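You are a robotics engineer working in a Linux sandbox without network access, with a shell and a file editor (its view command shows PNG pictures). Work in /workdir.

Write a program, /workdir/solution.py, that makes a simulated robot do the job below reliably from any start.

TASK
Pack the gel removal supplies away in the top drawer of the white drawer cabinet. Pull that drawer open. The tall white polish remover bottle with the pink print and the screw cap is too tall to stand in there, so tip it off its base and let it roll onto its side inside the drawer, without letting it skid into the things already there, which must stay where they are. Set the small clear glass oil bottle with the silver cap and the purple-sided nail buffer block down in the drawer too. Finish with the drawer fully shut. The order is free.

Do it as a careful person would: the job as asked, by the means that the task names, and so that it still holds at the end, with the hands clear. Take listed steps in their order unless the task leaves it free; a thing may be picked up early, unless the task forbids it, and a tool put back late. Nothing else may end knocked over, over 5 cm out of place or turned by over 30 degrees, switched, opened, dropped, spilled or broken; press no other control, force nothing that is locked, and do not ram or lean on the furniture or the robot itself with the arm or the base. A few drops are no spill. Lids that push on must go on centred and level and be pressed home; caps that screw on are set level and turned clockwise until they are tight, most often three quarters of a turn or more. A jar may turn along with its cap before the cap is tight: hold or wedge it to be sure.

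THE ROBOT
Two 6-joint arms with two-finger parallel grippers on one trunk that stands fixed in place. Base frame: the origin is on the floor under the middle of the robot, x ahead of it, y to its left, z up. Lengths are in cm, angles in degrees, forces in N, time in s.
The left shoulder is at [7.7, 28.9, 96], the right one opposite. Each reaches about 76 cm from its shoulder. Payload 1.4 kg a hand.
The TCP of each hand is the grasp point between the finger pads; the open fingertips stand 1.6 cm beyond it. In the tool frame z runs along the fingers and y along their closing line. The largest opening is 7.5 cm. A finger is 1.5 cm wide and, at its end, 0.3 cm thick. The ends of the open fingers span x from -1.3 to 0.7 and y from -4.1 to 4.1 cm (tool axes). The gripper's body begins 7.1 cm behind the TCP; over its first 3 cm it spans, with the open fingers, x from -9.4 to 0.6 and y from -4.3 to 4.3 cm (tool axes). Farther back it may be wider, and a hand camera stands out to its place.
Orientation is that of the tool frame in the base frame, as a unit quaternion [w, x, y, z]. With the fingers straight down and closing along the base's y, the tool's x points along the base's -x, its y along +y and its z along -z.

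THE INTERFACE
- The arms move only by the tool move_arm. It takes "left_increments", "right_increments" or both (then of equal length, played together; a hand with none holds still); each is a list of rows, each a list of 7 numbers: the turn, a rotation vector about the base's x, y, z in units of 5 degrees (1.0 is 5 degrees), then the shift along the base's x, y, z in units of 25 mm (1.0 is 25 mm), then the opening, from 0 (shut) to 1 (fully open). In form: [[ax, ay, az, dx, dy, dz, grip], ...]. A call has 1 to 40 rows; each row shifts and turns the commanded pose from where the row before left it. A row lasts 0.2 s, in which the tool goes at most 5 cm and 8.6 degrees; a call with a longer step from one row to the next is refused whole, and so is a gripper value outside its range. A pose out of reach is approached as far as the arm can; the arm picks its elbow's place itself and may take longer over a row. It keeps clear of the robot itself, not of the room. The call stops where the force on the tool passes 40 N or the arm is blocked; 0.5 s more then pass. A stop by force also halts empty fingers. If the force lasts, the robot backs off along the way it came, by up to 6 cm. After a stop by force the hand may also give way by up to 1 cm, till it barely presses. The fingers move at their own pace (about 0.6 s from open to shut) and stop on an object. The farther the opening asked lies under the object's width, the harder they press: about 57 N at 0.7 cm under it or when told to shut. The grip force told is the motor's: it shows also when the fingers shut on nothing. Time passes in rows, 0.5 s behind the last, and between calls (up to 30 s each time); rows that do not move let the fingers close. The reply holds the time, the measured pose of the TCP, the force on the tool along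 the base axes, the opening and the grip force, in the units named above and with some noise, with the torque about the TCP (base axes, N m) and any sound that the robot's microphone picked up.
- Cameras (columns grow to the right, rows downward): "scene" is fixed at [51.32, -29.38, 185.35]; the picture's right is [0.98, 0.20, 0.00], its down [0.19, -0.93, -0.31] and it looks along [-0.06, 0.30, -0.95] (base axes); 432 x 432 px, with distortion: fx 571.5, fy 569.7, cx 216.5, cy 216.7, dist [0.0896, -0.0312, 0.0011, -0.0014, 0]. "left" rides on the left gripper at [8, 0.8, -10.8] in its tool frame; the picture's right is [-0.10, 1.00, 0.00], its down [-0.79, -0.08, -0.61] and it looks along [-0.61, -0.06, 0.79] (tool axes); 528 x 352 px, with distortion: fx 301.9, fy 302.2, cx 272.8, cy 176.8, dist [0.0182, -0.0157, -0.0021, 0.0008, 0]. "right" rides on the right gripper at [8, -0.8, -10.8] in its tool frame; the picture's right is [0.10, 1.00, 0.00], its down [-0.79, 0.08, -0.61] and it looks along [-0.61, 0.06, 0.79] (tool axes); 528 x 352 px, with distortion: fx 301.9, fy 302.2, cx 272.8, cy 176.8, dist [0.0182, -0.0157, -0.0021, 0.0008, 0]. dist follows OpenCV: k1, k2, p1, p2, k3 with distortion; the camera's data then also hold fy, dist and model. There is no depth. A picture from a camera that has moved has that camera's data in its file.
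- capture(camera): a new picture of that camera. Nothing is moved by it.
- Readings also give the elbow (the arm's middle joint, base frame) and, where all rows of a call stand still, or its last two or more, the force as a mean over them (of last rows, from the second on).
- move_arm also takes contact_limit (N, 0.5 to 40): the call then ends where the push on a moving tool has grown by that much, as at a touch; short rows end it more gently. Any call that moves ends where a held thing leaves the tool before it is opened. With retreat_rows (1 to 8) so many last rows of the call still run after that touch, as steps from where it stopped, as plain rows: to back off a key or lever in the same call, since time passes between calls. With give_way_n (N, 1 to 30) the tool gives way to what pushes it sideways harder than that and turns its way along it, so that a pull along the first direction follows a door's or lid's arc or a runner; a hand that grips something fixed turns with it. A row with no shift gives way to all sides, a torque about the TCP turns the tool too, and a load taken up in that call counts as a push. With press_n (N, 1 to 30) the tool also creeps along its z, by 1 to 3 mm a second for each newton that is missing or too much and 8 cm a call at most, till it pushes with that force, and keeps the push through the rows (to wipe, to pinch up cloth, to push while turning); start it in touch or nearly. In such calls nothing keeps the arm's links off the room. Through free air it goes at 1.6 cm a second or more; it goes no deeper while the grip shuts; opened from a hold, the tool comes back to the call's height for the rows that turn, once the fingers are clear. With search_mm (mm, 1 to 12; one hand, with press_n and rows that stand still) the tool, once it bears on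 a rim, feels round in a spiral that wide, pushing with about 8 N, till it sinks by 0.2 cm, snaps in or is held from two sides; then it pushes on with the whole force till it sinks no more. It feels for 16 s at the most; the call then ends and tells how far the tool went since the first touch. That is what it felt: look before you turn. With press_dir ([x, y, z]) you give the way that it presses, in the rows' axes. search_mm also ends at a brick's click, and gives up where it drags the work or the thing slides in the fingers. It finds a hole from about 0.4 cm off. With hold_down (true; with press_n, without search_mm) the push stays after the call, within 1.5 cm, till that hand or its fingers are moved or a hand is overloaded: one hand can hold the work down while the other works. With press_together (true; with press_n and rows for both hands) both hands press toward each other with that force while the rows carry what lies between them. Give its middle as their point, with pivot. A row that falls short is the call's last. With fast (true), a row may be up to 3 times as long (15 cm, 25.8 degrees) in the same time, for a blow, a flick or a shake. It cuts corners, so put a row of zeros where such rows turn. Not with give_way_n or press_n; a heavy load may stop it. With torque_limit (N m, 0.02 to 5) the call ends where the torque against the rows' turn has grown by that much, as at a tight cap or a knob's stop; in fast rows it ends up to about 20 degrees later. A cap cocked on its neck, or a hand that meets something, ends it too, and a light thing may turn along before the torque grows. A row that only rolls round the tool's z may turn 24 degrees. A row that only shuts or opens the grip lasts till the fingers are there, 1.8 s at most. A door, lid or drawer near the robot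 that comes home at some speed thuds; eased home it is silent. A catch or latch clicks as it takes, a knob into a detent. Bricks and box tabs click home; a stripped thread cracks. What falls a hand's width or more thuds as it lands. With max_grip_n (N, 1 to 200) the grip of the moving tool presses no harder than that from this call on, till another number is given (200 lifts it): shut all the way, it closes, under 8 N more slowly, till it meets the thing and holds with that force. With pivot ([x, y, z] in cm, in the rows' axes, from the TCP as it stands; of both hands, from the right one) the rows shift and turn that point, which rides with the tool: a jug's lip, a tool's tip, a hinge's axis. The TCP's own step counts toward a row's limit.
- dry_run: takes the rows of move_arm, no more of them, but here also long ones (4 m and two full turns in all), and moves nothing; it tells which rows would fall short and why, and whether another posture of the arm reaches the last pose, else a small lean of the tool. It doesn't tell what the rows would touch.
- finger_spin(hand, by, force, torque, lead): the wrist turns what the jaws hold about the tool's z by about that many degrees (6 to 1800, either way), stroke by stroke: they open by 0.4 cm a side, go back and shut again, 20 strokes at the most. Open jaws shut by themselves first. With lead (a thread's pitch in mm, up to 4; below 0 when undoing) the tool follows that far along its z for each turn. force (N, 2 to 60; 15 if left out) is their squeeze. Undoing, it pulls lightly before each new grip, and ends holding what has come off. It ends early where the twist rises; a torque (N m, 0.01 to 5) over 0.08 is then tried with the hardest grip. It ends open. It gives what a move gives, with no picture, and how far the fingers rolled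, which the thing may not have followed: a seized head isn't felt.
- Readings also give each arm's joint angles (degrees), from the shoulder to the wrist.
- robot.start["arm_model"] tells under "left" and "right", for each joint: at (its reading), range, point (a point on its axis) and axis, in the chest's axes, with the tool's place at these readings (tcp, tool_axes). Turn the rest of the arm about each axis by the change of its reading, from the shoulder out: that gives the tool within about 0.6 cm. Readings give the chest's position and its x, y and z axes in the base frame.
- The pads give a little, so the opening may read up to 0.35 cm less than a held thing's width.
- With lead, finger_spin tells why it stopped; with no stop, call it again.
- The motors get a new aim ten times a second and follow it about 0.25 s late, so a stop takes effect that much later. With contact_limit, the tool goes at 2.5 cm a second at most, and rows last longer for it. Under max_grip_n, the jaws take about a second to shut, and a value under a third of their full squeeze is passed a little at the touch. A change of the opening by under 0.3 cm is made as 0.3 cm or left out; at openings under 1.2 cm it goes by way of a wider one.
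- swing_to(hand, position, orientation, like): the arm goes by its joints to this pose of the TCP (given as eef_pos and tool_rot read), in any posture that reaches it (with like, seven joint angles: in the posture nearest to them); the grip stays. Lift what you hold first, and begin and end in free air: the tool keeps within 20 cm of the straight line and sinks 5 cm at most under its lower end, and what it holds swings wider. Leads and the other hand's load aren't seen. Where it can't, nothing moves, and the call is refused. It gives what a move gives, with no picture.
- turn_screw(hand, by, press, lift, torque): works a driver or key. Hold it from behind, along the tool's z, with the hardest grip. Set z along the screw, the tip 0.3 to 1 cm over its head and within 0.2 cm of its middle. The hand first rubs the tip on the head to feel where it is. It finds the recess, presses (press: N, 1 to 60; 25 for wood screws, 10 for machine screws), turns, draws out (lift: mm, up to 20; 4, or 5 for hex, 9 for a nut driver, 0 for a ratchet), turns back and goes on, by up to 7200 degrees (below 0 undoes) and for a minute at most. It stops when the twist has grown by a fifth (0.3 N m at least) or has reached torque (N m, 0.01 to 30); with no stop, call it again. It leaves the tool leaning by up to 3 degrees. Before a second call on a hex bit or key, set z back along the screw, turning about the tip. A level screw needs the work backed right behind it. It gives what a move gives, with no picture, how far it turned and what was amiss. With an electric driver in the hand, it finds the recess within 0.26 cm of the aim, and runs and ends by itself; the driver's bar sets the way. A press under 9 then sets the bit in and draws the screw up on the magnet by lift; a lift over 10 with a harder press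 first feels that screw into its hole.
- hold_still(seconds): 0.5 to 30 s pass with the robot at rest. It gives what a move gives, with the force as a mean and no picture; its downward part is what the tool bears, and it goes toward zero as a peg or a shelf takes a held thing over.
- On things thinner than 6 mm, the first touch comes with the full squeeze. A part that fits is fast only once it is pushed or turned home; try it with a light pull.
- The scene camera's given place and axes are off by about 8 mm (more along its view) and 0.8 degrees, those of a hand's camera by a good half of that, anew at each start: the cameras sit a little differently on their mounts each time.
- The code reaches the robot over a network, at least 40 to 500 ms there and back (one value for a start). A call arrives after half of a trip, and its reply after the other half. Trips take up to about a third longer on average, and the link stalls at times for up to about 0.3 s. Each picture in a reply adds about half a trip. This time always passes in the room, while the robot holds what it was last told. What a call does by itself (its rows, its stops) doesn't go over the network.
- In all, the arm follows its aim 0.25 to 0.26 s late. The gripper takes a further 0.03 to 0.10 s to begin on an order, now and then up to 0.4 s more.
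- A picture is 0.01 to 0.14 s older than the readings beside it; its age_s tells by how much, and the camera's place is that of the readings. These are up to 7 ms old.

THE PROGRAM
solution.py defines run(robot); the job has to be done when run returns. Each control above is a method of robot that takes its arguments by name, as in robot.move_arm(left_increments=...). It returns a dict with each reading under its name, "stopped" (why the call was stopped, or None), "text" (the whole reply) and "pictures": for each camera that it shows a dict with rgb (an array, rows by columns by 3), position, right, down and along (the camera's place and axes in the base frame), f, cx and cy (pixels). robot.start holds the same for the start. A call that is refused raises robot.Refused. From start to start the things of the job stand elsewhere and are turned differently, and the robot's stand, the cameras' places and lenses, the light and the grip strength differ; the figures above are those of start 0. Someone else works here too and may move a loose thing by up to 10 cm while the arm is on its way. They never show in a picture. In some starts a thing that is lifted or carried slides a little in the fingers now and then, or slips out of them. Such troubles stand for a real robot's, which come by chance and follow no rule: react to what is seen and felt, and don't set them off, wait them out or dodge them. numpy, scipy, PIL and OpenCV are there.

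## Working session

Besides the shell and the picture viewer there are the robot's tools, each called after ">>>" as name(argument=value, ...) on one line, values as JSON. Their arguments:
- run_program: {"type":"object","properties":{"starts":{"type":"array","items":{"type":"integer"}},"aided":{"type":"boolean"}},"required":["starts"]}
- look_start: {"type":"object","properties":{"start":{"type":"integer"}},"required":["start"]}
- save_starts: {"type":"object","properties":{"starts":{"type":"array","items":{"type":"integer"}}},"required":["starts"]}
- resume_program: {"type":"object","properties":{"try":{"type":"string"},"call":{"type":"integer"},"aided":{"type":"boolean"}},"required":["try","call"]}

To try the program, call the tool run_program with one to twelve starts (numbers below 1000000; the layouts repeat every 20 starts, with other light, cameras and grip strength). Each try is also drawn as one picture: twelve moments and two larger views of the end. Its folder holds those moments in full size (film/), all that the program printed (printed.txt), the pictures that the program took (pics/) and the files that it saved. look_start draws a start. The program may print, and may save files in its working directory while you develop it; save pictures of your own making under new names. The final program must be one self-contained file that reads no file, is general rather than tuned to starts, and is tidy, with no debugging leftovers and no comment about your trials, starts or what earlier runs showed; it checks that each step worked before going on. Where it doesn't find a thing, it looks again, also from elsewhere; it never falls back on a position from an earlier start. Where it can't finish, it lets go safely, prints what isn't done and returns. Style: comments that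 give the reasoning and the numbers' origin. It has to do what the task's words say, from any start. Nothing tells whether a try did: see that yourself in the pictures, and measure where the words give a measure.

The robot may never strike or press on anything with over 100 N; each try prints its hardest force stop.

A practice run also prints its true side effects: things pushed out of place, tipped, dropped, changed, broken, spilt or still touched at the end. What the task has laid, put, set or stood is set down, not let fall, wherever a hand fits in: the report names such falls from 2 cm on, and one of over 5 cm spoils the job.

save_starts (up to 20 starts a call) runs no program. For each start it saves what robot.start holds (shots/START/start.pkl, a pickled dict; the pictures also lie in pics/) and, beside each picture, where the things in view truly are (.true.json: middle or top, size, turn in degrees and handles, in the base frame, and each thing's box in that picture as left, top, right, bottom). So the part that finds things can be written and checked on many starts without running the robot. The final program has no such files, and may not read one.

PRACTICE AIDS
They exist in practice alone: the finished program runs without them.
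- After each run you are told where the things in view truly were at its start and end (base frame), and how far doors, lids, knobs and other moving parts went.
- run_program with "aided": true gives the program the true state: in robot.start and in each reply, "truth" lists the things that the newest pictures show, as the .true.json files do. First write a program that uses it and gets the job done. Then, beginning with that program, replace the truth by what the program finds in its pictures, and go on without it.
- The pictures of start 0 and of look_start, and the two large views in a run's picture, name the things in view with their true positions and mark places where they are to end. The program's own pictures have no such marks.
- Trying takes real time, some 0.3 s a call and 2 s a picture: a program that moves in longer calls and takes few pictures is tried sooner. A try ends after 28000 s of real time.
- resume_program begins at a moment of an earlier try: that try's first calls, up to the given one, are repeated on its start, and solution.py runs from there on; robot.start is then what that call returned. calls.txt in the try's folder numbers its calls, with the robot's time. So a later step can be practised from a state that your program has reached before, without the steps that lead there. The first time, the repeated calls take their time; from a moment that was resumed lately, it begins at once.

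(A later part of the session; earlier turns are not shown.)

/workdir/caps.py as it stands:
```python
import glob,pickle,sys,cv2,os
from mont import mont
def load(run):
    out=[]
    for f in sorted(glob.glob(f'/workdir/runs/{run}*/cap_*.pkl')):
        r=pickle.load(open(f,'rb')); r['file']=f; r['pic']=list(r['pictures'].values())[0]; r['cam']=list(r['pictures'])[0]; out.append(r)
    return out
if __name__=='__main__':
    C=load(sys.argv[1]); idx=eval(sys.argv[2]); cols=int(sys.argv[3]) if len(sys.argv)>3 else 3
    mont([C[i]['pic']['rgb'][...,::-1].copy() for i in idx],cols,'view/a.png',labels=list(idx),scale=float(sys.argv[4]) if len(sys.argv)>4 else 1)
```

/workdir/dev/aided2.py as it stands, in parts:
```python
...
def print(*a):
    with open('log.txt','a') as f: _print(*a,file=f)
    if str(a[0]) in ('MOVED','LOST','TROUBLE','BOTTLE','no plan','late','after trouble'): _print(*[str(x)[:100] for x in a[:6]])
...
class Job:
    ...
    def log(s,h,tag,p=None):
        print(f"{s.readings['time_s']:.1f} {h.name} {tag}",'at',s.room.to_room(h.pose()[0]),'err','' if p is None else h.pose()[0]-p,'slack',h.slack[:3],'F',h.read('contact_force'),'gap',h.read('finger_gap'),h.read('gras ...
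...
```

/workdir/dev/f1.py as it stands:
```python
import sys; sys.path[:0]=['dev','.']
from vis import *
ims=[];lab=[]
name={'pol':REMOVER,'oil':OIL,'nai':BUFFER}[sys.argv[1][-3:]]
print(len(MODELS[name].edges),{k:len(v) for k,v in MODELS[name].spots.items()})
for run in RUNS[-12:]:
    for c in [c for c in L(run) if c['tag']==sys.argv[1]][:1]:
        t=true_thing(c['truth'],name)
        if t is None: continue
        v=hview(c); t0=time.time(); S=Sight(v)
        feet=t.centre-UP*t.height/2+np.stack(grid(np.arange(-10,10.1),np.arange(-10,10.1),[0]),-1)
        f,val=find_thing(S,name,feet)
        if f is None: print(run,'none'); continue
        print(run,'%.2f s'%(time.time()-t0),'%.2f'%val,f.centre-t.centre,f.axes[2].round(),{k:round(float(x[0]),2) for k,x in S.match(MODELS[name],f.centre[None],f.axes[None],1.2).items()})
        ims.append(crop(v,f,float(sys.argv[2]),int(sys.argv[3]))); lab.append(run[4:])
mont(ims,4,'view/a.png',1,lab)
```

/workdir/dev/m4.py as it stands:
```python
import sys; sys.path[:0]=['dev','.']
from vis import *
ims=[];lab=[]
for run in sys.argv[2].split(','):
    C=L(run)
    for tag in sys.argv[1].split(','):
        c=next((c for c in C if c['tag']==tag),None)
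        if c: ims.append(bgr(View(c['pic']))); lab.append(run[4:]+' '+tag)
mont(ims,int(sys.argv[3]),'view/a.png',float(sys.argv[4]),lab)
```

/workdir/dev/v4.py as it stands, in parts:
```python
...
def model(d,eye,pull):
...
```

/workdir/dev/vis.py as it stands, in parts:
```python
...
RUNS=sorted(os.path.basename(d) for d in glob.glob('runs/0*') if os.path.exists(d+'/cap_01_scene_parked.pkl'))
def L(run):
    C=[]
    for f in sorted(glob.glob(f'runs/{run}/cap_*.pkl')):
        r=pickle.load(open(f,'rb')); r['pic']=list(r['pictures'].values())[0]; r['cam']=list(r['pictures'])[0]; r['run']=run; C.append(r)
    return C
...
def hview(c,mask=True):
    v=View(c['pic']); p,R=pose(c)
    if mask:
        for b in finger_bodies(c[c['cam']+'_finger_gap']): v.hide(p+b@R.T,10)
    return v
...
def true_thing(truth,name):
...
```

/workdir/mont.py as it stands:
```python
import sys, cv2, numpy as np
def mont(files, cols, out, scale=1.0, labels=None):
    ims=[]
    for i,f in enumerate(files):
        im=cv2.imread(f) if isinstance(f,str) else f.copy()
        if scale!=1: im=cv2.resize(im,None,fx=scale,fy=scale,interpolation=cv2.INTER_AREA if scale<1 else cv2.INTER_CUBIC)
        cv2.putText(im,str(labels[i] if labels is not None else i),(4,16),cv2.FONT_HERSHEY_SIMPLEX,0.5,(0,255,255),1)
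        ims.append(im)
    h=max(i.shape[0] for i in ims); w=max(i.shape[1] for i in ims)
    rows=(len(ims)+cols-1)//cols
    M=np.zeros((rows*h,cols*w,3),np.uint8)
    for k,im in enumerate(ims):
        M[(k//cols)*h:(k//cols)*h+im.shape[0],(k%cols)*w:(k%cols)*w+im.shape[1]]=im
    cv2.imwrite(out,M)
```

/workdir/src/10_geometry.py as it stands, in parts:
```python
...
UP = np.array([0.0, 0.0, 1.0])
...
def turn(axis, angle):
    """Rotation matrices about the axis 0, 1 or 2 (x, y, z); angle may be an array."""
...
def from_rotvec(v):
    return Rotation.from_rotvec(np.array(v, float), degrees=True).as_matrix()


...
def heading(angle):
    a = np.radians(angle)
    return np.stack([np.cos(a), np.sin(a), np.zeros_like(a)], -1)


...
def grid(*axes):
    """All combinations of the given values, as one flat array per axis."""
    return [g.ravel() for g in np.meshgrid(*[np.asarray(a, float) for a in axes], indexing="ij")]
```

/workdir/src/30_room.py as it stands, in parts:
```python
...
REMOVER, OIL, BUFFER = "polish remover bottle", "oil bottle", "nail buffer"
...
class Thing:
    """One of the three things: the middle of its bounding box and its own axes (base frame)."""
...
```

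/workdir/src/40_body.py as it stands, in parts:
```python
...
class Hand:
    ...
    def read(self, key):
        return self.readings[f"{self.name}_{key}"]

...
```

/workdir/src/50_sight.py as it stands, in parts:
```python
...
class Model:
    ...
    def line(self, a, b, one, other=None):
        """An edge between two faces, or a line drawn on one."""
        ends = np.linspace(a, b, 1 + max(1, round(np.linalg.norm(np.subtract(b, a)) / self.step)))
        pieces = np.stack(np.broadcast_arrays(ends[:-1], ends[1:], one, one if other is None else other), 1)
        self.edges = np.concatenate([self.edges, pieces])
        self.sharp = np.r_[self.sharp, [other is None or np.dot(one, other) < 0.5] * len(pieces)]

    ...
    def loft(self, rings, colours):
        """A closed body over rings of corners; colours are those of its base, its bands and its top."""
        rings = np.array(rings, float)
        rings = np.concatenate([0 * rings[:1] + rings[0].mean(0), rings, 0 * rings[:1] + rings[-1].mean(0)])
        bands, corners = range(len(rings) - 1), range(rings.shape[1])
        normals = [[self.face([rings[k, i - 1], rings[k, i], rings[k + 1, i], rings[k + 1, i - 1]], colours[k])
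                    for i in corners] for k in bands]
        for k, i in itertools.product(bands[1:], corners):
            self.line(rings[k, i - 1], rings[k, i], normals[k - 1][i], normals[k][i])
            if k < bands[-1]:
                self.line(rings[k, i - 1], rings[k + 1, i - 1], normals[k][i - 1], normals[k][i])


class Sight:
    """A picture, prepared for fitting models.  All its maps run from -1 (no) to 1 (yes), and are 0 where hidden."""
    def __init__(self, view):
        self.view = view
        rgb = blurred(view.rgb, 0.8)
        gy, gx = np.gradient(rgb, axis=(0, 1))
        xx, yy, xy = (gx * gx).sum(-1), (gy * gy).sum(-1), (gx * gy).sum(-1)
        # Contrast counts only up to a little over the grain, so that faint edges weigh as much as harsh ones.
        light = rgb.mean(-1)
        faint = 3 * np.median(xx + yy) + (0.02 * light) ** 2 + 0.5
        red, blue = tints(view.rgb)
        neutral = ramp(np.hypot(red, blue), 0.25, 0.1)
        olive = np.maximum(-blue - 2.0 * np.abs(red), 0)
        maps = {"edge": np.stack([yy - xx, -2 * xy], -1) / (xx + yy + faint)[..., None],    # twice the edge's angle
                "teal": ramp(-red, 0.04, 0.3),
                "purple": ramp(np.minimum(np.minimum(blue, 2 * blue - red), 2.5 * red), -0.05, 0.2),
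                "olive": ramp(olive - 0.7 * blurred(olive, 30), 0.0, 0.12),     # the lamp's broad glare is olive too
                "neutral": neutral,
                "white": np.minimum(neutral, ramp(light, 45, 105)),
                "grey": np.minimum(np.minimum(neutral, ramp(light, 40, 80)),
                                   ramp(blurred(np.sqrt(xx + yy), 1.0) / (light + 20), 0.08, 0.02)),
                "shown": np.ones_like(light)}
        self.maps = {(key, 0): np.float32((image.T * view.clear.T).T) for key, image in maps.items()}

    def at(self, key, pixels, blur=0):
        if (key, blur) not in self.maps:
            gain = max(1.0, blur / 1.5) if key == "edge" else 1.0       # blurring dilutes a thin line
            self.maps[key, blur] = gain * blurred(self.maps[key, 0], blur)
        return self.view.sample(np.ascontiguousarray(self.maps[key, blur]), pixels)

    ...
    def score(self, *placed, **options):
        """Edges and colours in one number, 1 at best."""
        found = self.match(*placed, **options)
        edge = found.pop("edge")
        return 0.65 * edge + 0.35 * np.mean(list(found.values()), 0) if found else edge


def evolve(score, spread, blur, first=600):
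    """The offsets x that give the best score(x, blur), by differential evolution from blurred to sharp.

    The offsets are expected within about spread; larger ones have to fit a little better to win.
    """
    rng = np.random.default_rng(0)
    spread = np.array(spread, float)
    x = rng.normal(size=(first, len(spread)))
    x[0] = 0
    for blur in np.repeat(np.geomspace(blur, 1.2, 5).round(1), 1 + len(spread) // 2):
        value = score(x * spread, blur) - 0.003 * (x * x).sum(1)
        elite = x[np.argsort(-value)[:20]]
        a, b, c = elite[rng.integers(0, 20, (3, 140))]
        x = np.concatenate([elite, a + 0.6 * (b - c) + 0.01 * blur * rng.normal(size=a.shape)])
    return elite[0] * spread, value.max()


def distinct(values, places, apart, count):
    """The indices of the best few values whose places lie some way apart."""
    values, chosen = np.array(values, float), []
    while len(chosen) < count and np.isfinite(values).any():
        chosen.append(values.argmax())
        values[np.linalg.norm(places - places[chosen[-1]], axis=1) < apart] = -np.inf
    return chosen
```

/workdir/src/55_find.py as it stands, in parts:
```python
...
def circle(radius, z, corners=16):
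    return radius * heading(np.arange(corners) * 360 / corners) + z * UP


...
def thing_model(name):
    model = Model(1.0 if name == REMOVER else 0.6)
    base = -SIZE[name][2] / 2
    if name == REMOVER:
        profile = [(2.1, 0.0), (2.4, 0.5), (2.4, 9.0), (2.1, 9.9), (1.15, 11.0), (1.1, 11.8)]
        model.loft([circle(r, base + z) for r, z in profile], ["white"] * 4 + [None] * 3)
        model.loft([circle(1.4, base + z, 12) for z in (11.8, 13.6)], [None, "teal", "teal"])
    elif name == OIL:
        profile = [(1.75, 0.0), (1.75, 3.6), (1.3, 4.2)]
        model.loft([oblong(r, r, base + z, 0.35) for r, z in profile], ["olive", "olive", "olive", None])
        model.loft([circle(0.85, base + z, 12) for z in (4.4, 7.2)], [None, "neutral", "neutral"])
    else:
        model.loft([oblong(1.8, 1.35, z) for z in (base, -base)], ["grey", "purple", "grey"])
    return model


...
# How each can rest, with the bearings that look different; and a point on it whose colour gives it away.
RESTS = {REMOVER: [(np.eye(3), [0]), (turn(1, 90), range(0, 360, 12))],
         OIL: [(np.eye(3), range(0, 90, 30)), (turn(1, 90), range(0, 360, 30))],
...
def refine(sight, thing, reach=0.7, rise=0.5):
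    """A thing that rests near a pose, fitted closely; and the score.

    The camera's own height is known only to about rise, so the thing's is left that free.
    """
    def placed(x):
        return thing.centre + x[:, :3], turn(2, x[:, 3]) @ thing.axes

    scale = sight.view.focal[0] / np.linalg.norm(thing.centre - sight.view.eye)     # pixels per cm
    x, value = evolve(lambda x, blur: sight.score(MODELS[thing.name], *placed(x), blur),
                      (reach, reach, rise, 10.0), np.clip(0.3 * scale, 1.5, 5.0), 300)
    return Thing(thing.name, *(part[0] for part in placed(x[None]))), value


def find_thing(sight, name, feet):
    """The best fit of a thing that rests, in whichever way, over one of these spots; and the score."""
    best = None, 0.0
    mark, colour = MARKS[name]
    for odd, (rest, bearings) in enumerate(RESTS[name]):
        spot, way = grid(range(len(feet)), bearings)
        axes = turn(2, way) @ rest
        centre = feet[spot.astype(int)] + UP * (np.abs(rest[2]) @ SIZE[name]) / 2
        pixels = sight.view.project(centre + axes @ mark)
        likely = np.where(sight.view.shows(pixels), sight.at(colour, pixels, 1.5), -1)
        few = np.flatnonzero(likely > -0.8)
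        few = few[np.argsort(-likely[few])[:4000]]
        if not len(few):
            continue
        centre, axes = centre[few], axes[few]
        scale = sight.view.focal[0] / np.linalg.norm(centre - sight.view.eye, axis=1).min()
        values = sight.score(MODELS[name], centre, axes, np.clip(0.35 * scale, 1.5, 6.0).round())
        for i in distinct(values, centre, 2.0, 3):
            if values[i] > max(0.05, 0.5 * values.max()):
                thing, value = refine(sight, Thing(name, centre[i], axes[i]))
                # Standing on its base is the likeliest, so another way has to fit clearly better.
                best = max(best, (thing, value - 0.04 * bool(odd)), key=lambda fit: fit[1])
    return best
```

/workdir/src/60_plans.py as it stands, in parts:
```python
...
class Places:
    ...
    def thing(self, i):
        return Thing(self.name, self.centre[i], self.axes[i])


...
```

View /workdir/view/a.png

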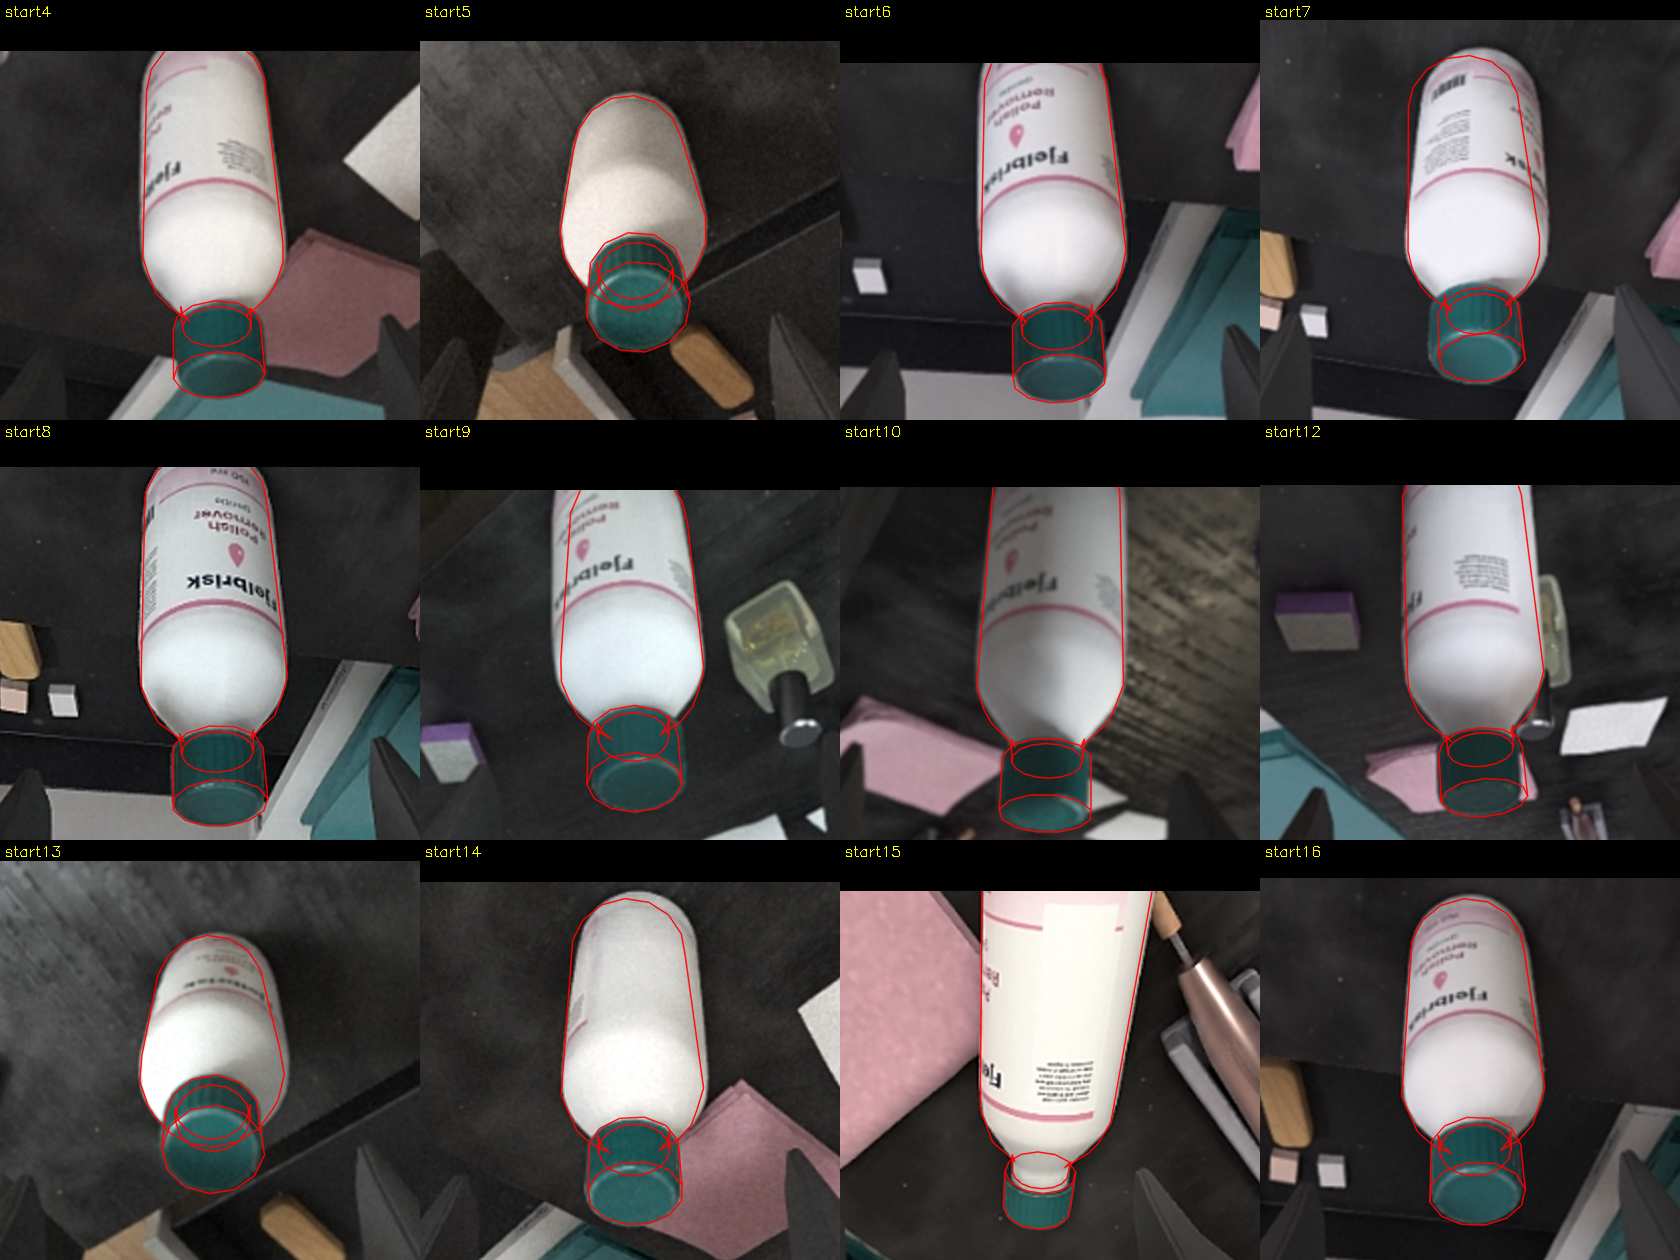

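```bash
cd /workdir && python3 - <<'EOF'
s=open('src/50_sight.py').read()
s=s.replace('''            self.line(rings[k, i - 1], rings[k, i], normals[k - 1][i], normals[k][i])
''','''            if normals[k - 1][i] @ (rings[k + 1, i] - rings[k, i]) < 0:      # a hollow edge is mostly hidden
                self.line(rings[k, i - 1], rings[k, i], normals[k - 1][i], normals[k][i])
''')
s=s.replace('''        faint = 3 * np.median(xx + yy) + (0.02 * light) ** 2 + 0.5
''','''        faint = 3 * np.median(xx + yy) + (0.02 * light) ** 2 + 0.5
        crest = (xx + yy + cv2.dilate(xx + yy, np.ones((5, 5), np.uint8))) / 2
''').replace("/ (xx + yy + faint)[..., None],    #","/ (crest + faint)[..., None],      #").replace('max(1.0, blur / 1.5) if key','blur / 1.0 if key')
s=s.replace('gain = blur / 1.0 if','gain = blur if')
open('src/50_sight.py','w').write(s)
s=open('src/55_find.py').read()
s=s.replace('''        profile = [(2.1, 0.0), (2.4, 0.5), (2.4, 9.0), (2.1, 9.9), (1.15, 11.0), (1.1, 11.8)]
        model.loft([circle(r, base + z) for r, z in profile], ["white"] * 4 + [None] * 3)
        model.loft([circle(1.4, base + z, 12) for z in (11.8, 13.6)], [None, "teal", "teal"])
''','''        profile = [(2.1, 0.0), (2.42, 0.5), (2.42, 9.0), (2.1, 9.9), (1.1, 11.1), (1.1, 11.8), (1.4, 11.8), (1.4, 13.6)]
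        model.loft([circle(r, base + z) for r, z in profile], ["white"] * 4 + [None] * 3 + ["teal"] * 2)
''')
s=s.replace("turn(2, x[:, 3]) @ thing.axes","from_rotvec(x[:, 3:]) @ thing.axes").replace("(reach, reach, rise, 10.0)","(reach, reach, rise, 1.5, 1.5, 10.0)")
open('src/55_find.py','w').write(s)
EOF
python3 dev/f1.py pre_pol 2 105; python3 dev/f1.py pre_nai 4 45; cp view/a.png view/b.png;  python3 dev/f1.py pre_oil 3 65
```

```text
352 {'white': 144, 'teal': 32}
017_start4 0.60 s 0.67 [-0.28 -0.25 -0.18] [-0.  0.  1.] {'edge': 0.56, 'white': 0.94, 'teal': 0.86}
017_start5 0.42 s 0.64 [ 0.29 -0.78 -0.54] [0. 0. 1.] {'edge': 0.52, 'white': 0.91, 'teal': 0.86}
017_start6 0.48 s 0.63 [-0.02 -0.73 -0.55] [-0. -0.  1.] {'edge': 0.51, 'white': 0.93, 'teal': 0.88}
017_start7 0.40 s 0.67 [ 1.23 -0.85  0.15] [ 0. -0.  1.] {'edge': 0.59, 'white': 0.95, 'teal': 0.87}
017_start8 0.47 s 0.59 [-0.18 -0.81 -0.2 ] [-0. -0.  1.] {'edge': 0.42, 'white': 0.94, 'teal': 0.88}
017_start9 0.41 s 0.63 [-0.97 -0.05 -0.39] [-0. -0.  1.] {'edge': 0.52, 'white': 0.87, 'teal': 0.88}
018_start10 0.46 s 0.61 [-0.47  0.69  0.25] [-0. -0.  1.] {'edge': 0.53, 'white': 0.7, 'teal': 0.84}
018_start12 0.47 s 0.57 [ 1.    0.53 -0.89] [-0.  0.  1.] {'edge': 0.48, 'white': 0.9, 'teal': 0.75}
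018_start13 0.38 s 0.65 [-0.1  -0.5   0.26] [ 0. -0.  1.] {'edge': 0.54, 'white': 0.9, 'teal': 0.86}
018_start14 0.49 s 0.69 [ 0.12 -0.17 -0.05] [0. 0. 1.] {'edge': 0.58, 'white': 0.96, 'teal': 0.86}
018_start15 0.31 s 0.55 [ 0.86  2.21 -0.02] [-1. -0. -0.] {'edge': 0.47, 'white': 0.81, 'teal': 0.83}
018_start16 0.40 s 0.68 [ 0.33 -0.44 -0.48] [0. 0. 1.] {'edge': 0.59, 'white': 0.9, 'teal': 0.86}
52 {'grey': 36, 'purple': 14}
017_start4 0.21 s 0.68 [-0.59 -0.27 -0.16] [-0.  0.  1.] {'edge': 0.7, 'grey': 0.6, 'purple': 0.72}
017_start5 0.35 s 0.61 [ 0.88  0.49 -0.12] [ 0. -0.  1.] {'edge': 0.65, 'grey': 0.3, 'purple': 0.83}
017_start6 0.41 s 0.71 [0.08 0.68 0.19] [0. 0. 1.] {'edge': 0.72, 'grey': 0.85, 'purple': 0.57}
017_start7 0.29 s 0.62 [ 0.88  0.07 -0.04] [ 0. -0.  1.] {'edge': 0.54, 'grey': 0.78, 'purple': 0.78}
017_start8 0.38 s 0.56 [-0.1   0.21  0.46] [0. 0. 1.] {'edge': 0.67, 'grey': 0.79, 'purple': -0.01}
017_start9 0.28 s 0.71 [-1.03  0.57 -0.84] [0. 0. 1.] {'edge': 0.71, 'grey': 0.77, 'purple': 0.75}
018_start10 0.20 s 0.71 [-0.42  1.13  0.21] [0. 0. 1.] {'edge': 0.69, 'grey': 0.72, 'purple': 0.79}
018_start12 0.45 s 0.72 [ 0.52 -0.23 -0.29] [0. 0. 1.] {'edge': 0.73, 'grey': 0.84, 'purple': 0.58}
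018_start13 0.48 s 0.66 [ 0.26 -0.16  0.63] [-0.  0.  1.] {'edge': 0.67, 'grey': 0.62, 'purple': 0.77}
018_start14 0.21 s 0.68 [ 0.02  0.11 -0.  ] [-0. -0.  1.] {'edge': 0.68, 'grey': 0.78, 'purple': 0.58}
018_start15 0.35 s 0.41 [ 0.59  2.09 -1.43] [-0.  0.  1.] {'edge': 0.4, 'grey': 0.47, 'purple': 0.6}
018_start16 0.44 s 0.57 [ 0.13  0.68 -0.01] [-0.  0.  1.] {'edge': 0.46, 'grey': 0.78, 'purple': 0.78}
204 {'olive': 96, 'neutral': 48}
017_start4 0.45 s 0.55 [-0.15 -0.2   0.11] [-0. -0.  1.] {'edge': 0.53, 'olive': 0.38, 'neutral': 0.84}
017_start5 0.36 s 0.47 [ 0.49 -0.46 -0.32] [ 0. -0.  1.] {'edge': 0.48, 'olive': 0.15, 'neutral': 0.79}
017_start6 0.35 s 0.48 [0.   0.49 0.33] [-0. -0.  1.] {'edge': 0.52, 'olive': 0.04, 'neutral': 0.79}
017_start7 0.36 s 0.48 [1.31 0.37 0.07] [ 0. -0.  1.] {'edge': 0.45, 'olive': 0.31, 'neutral': 0.84}
017_start8 0.36 s 0.50 [-0.22  0.54  0.56] [ 0. -0.  1.] {'edge': 0.5, 'olive': 0.21, 'neutral': 0.85}
017_start9 0.36 s 0.49 [-0.27  0.72  0.22] [-0. -0.  1.] {'edge': 0.52, 'olive': 0.15, 'neutral': 0.79}
018_start10 0.38 s 0.47 [ 0.72 -0.3  -0.  ] [0. 0. 1.] {'edge': 0.46, 'olive': 0.21, 'neutral': 0.8}
018_start12 0.35 s 0.54 [ 0.64 -0.21 -0.1 ] [-0. -0.  1.] {'edge': 0.56, 'olive': 0.22, 'neutral': 0.8}
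018_start13 0.35 s 0.51 [ 0.01 -0.06  0.47] [ 0. -0.  1.] {'edge': 0.47, 'olive': 0.4, 'neutral': 0.78}
018_start14 0.37 s 0.52 [-0.01  0.12  0.32] [0. 0. 1.] {'edge': 0.55, 'olive': 0.18, 'neutral': 0.84}
018_start15 0.44 s 0.41 [-1.46  2.93 -0.02] [0. 0. 1.] {'edge': 0.38, 'olive': 0.27, 'neutral': 0.81}
018_start16 0.36 s 0.51 [ 0.2   0.03 -0.15] [-0. -0.  1.] {'edge': 0.54, 'olive': 0.14, 'neutral': 0.8}
```

View /workdir/view/a.png

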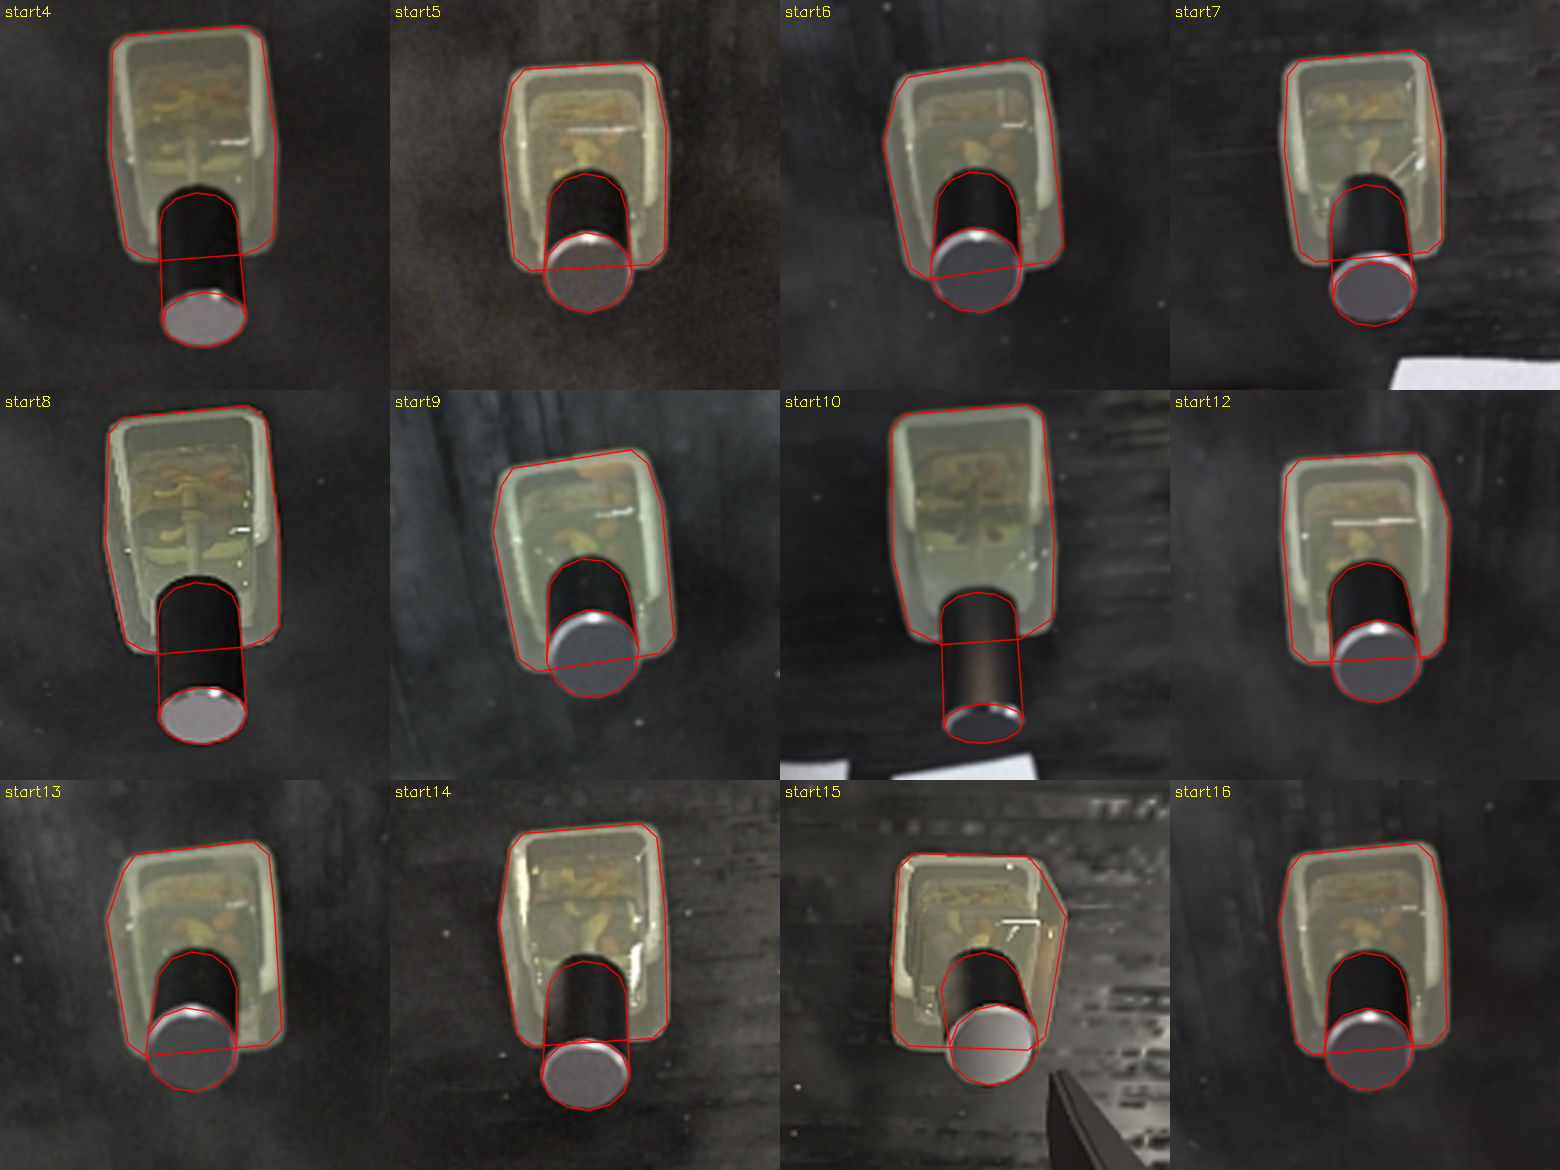

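View /workdir/view/b.png

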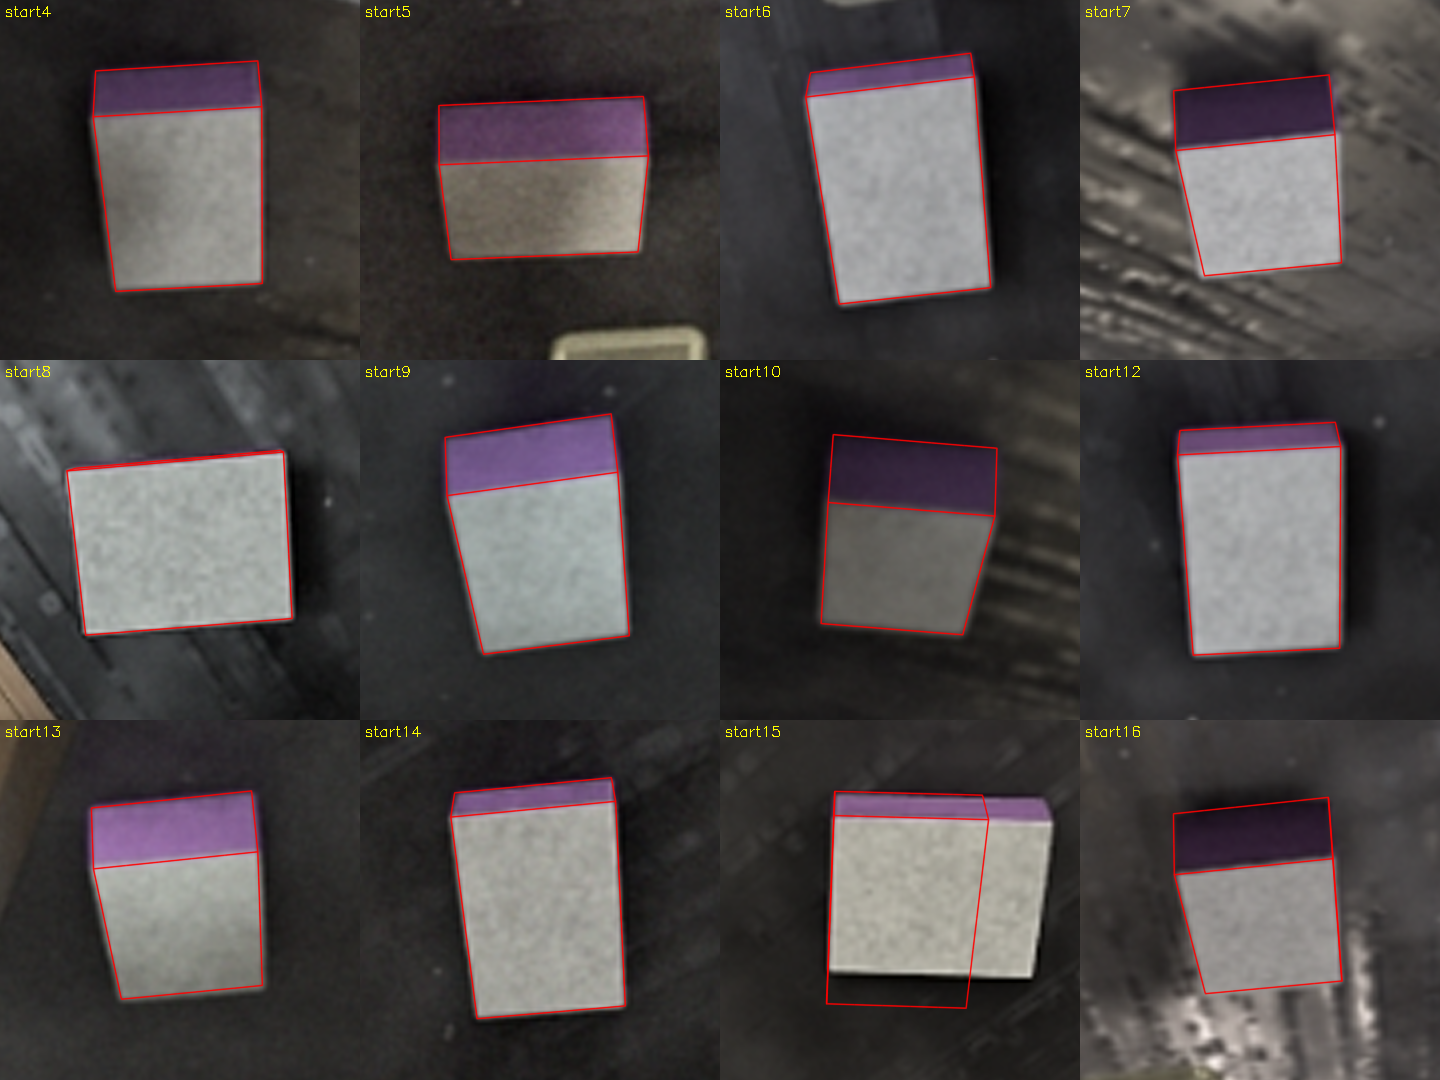

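```bash
cd /workdir && cat > dev/f2.py <<'EOF'
import sys; sys.path[:0]=['dev','.']
from vis import *
import vis
def ev_cma(score, spread, blur, first=600, gens=4, n=100, mu=15):
    rng = np.random.default_rng(0)
    spread = np.array(spread, float)
    x = rng.normal(size=(first, len(spread))); x[0]=0
    shape=np.eye(len(spread)); mean=np.zeros(len(spread))
    for blur in np.repeat(np.geomspace(blur, 1.2, 5).round(1), gens):
        value = score(x * spread, blur) - 0.003 * (x * x).sum(1)
        elite = x[np.argsort(-value)[:mu]]
        w=np.log(mu+.5)-np.log(np.arange(1,mu+1)); w/=w.sum()
        d=elite-mean
        shape=0.2*shape+0.8*(d.T*w)@d+1e-5*np.eye(len(spread))
        mean=w@elite
        x=np.concatenate([elite[:1],[mean],rng.multivariate_normal(mean,shape,n)])
    return elite[0] * spread, value.max()
old=vis.evolve
cases=[]
for tag in ('pre_pol','pre_nai','pre_oil','pre2_pol'):
    name={'pol':REMOVER,'oil':OIL,'nai':BUFFER}[tag[-3:]]
    for run in RUNS[-8:]:
        for c in [c for c in L(run) if c['tag']==tag][:1]:
            t=true_thing(c['truth'],name)
            if t is None: continue
            S=Sight(hview(c)); f,val=find_thing(S,name,t.centre-UP*t.height/2+np.stack(grid(np.arange(-4,4.1),np.arange(-4,4.1),[0]),-1))
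            f.axes=t.axes if name!=BUFFER else t.axes; f.centre[2]=t.centre[2]
            cases.append((tag,S,f))
from functools import partial
for label,e in (('de',old),('cma4',ev_cma),('cma6',partial(ev_cma,gens=6)),('cma4 n200',partial(ev_cma,n=200,mu=25))):
    vis.evolve=e; t0=time.time(); out={}
    for tag,S,f in cases:
        rng=np.random.default_rng(1); r=[]
        for k in range(4):
            g,val=refine(S,Thing(f.name,f.centre+np.r_[rng.uniform(-.6,.6,2),0],turn(2,rng.uniform(-10,10))@f.axes)); r.append(np.r_[val,g.centre])
        r=np.array(r); out.setdefault(tag,[]).append([r[:,0].mean(),np.linalg.norm(r[:,1:].std(0))])
    print(label,'%.2f'%((time.time()-t0)/len(cases)/4),{k:np.mean(v,0).round(3).tolist() for k,v in out.items()})
EOF
python3 dev/f2.py
```

```text
de 0.07 {'pre_pol': [0.626, 0.071], 'pre_nai': [0.662, 0.044], 'pre_oil': [0.491, 0.132], 'pre2_pol': [0.578, 0.128]}
cma4 0.05 {'pre_pol': [0.625, 0.074], 'pre_nai': [0.663, 0.03], 'pre_oil': [0.502, 0.05], 'pre2_pol': [0.576, 0.141]}
cma6 0.07 {'pre_pol': [0.622, 0.076], 'pre_nai': [0.662, 0.038], 'pre_oil': [0.501, 0.051], 'pre2_pol': [0.577, 0.126]}
cma4 n200 0.08 {'pre_pol': [0.626, 0.053], 'pre_nai': [0.663, 0.026], 'pre_oil': [0.504, 0.026], 'pre2_pol': [0.58, 0.13]}
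```

```bash
cd /workdir && python3 - <<'EOF'
s=open('src/50_sight.py').read()
a=s.index('def evolve('); b=s.index('def distinct(')
s=s[:a]+'''def evolve(score, spread, blur, first=300):
    """The offsets x that give the best score(x, blur), and that score.

    A cloud of guesses follows its best members and takes their shape, while the picture goes from
    blurred to sharp.  The offsets are expected within about spread; larger ones have to fit better to win.
    """
    rng = np.random.default_rng(0)
    spread = np.array(spread, float)
    mean, shape = np.zeros(len(spread)), np.eye(len(spread))
    x = np.concatenate([[mean], rng.normal(size=(first, len(spread)))])
    weights = np.log(20.5 / np.arange(1, 21))
    weights /= weights.sum()
    for blur in np.repeat(np.geomspace(blur, 1.2, 5).round(1), 4):
        value = score(x * spread, blur) - 0.003 * (x * x).sum(1)
        elite = x[np.argsort(-value)[:20]]
        shape = 0.2 * shape + 0.8 * ((elite - mean).T * weights) @ (elite - mean) + 1e-5 * np.eye(len(spread))
        mean = weights @ elite
        x = np.concatenate([elite[:1], rng.multivariate_normal(mean, shape, 160)])
    return elite[0] * spread, value.max()


'''+s[b:]
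open('src/50_sight.py','w').write(s)
s=open('src/55_find.py').read()
s=s.replace('''        for i in distinct(values, centre, 2.0, 3):
            if values[i] > max(0.05, 0.5 * values.max()):''','''        for i in distinct(values, np.c_[centre, heading(way[few] * 360 / bearings.stop) * 1.5], 2.0, 4):
            if values[i] > max(0.05, 0.6 * values.max()):''').replace("(np.eye(3), [0])","(np.eye(3), range(1))").replace(", 5.0), 300)",", 5.0))")
open('src/55_find.py','w').write(s)
EOF
python3 dev/m4.py cab,prehandle,drawer,pretip0,pretip,pushed,shut,lying,put_pol 017_start8 3 1.15
```

```text
(no output)
```

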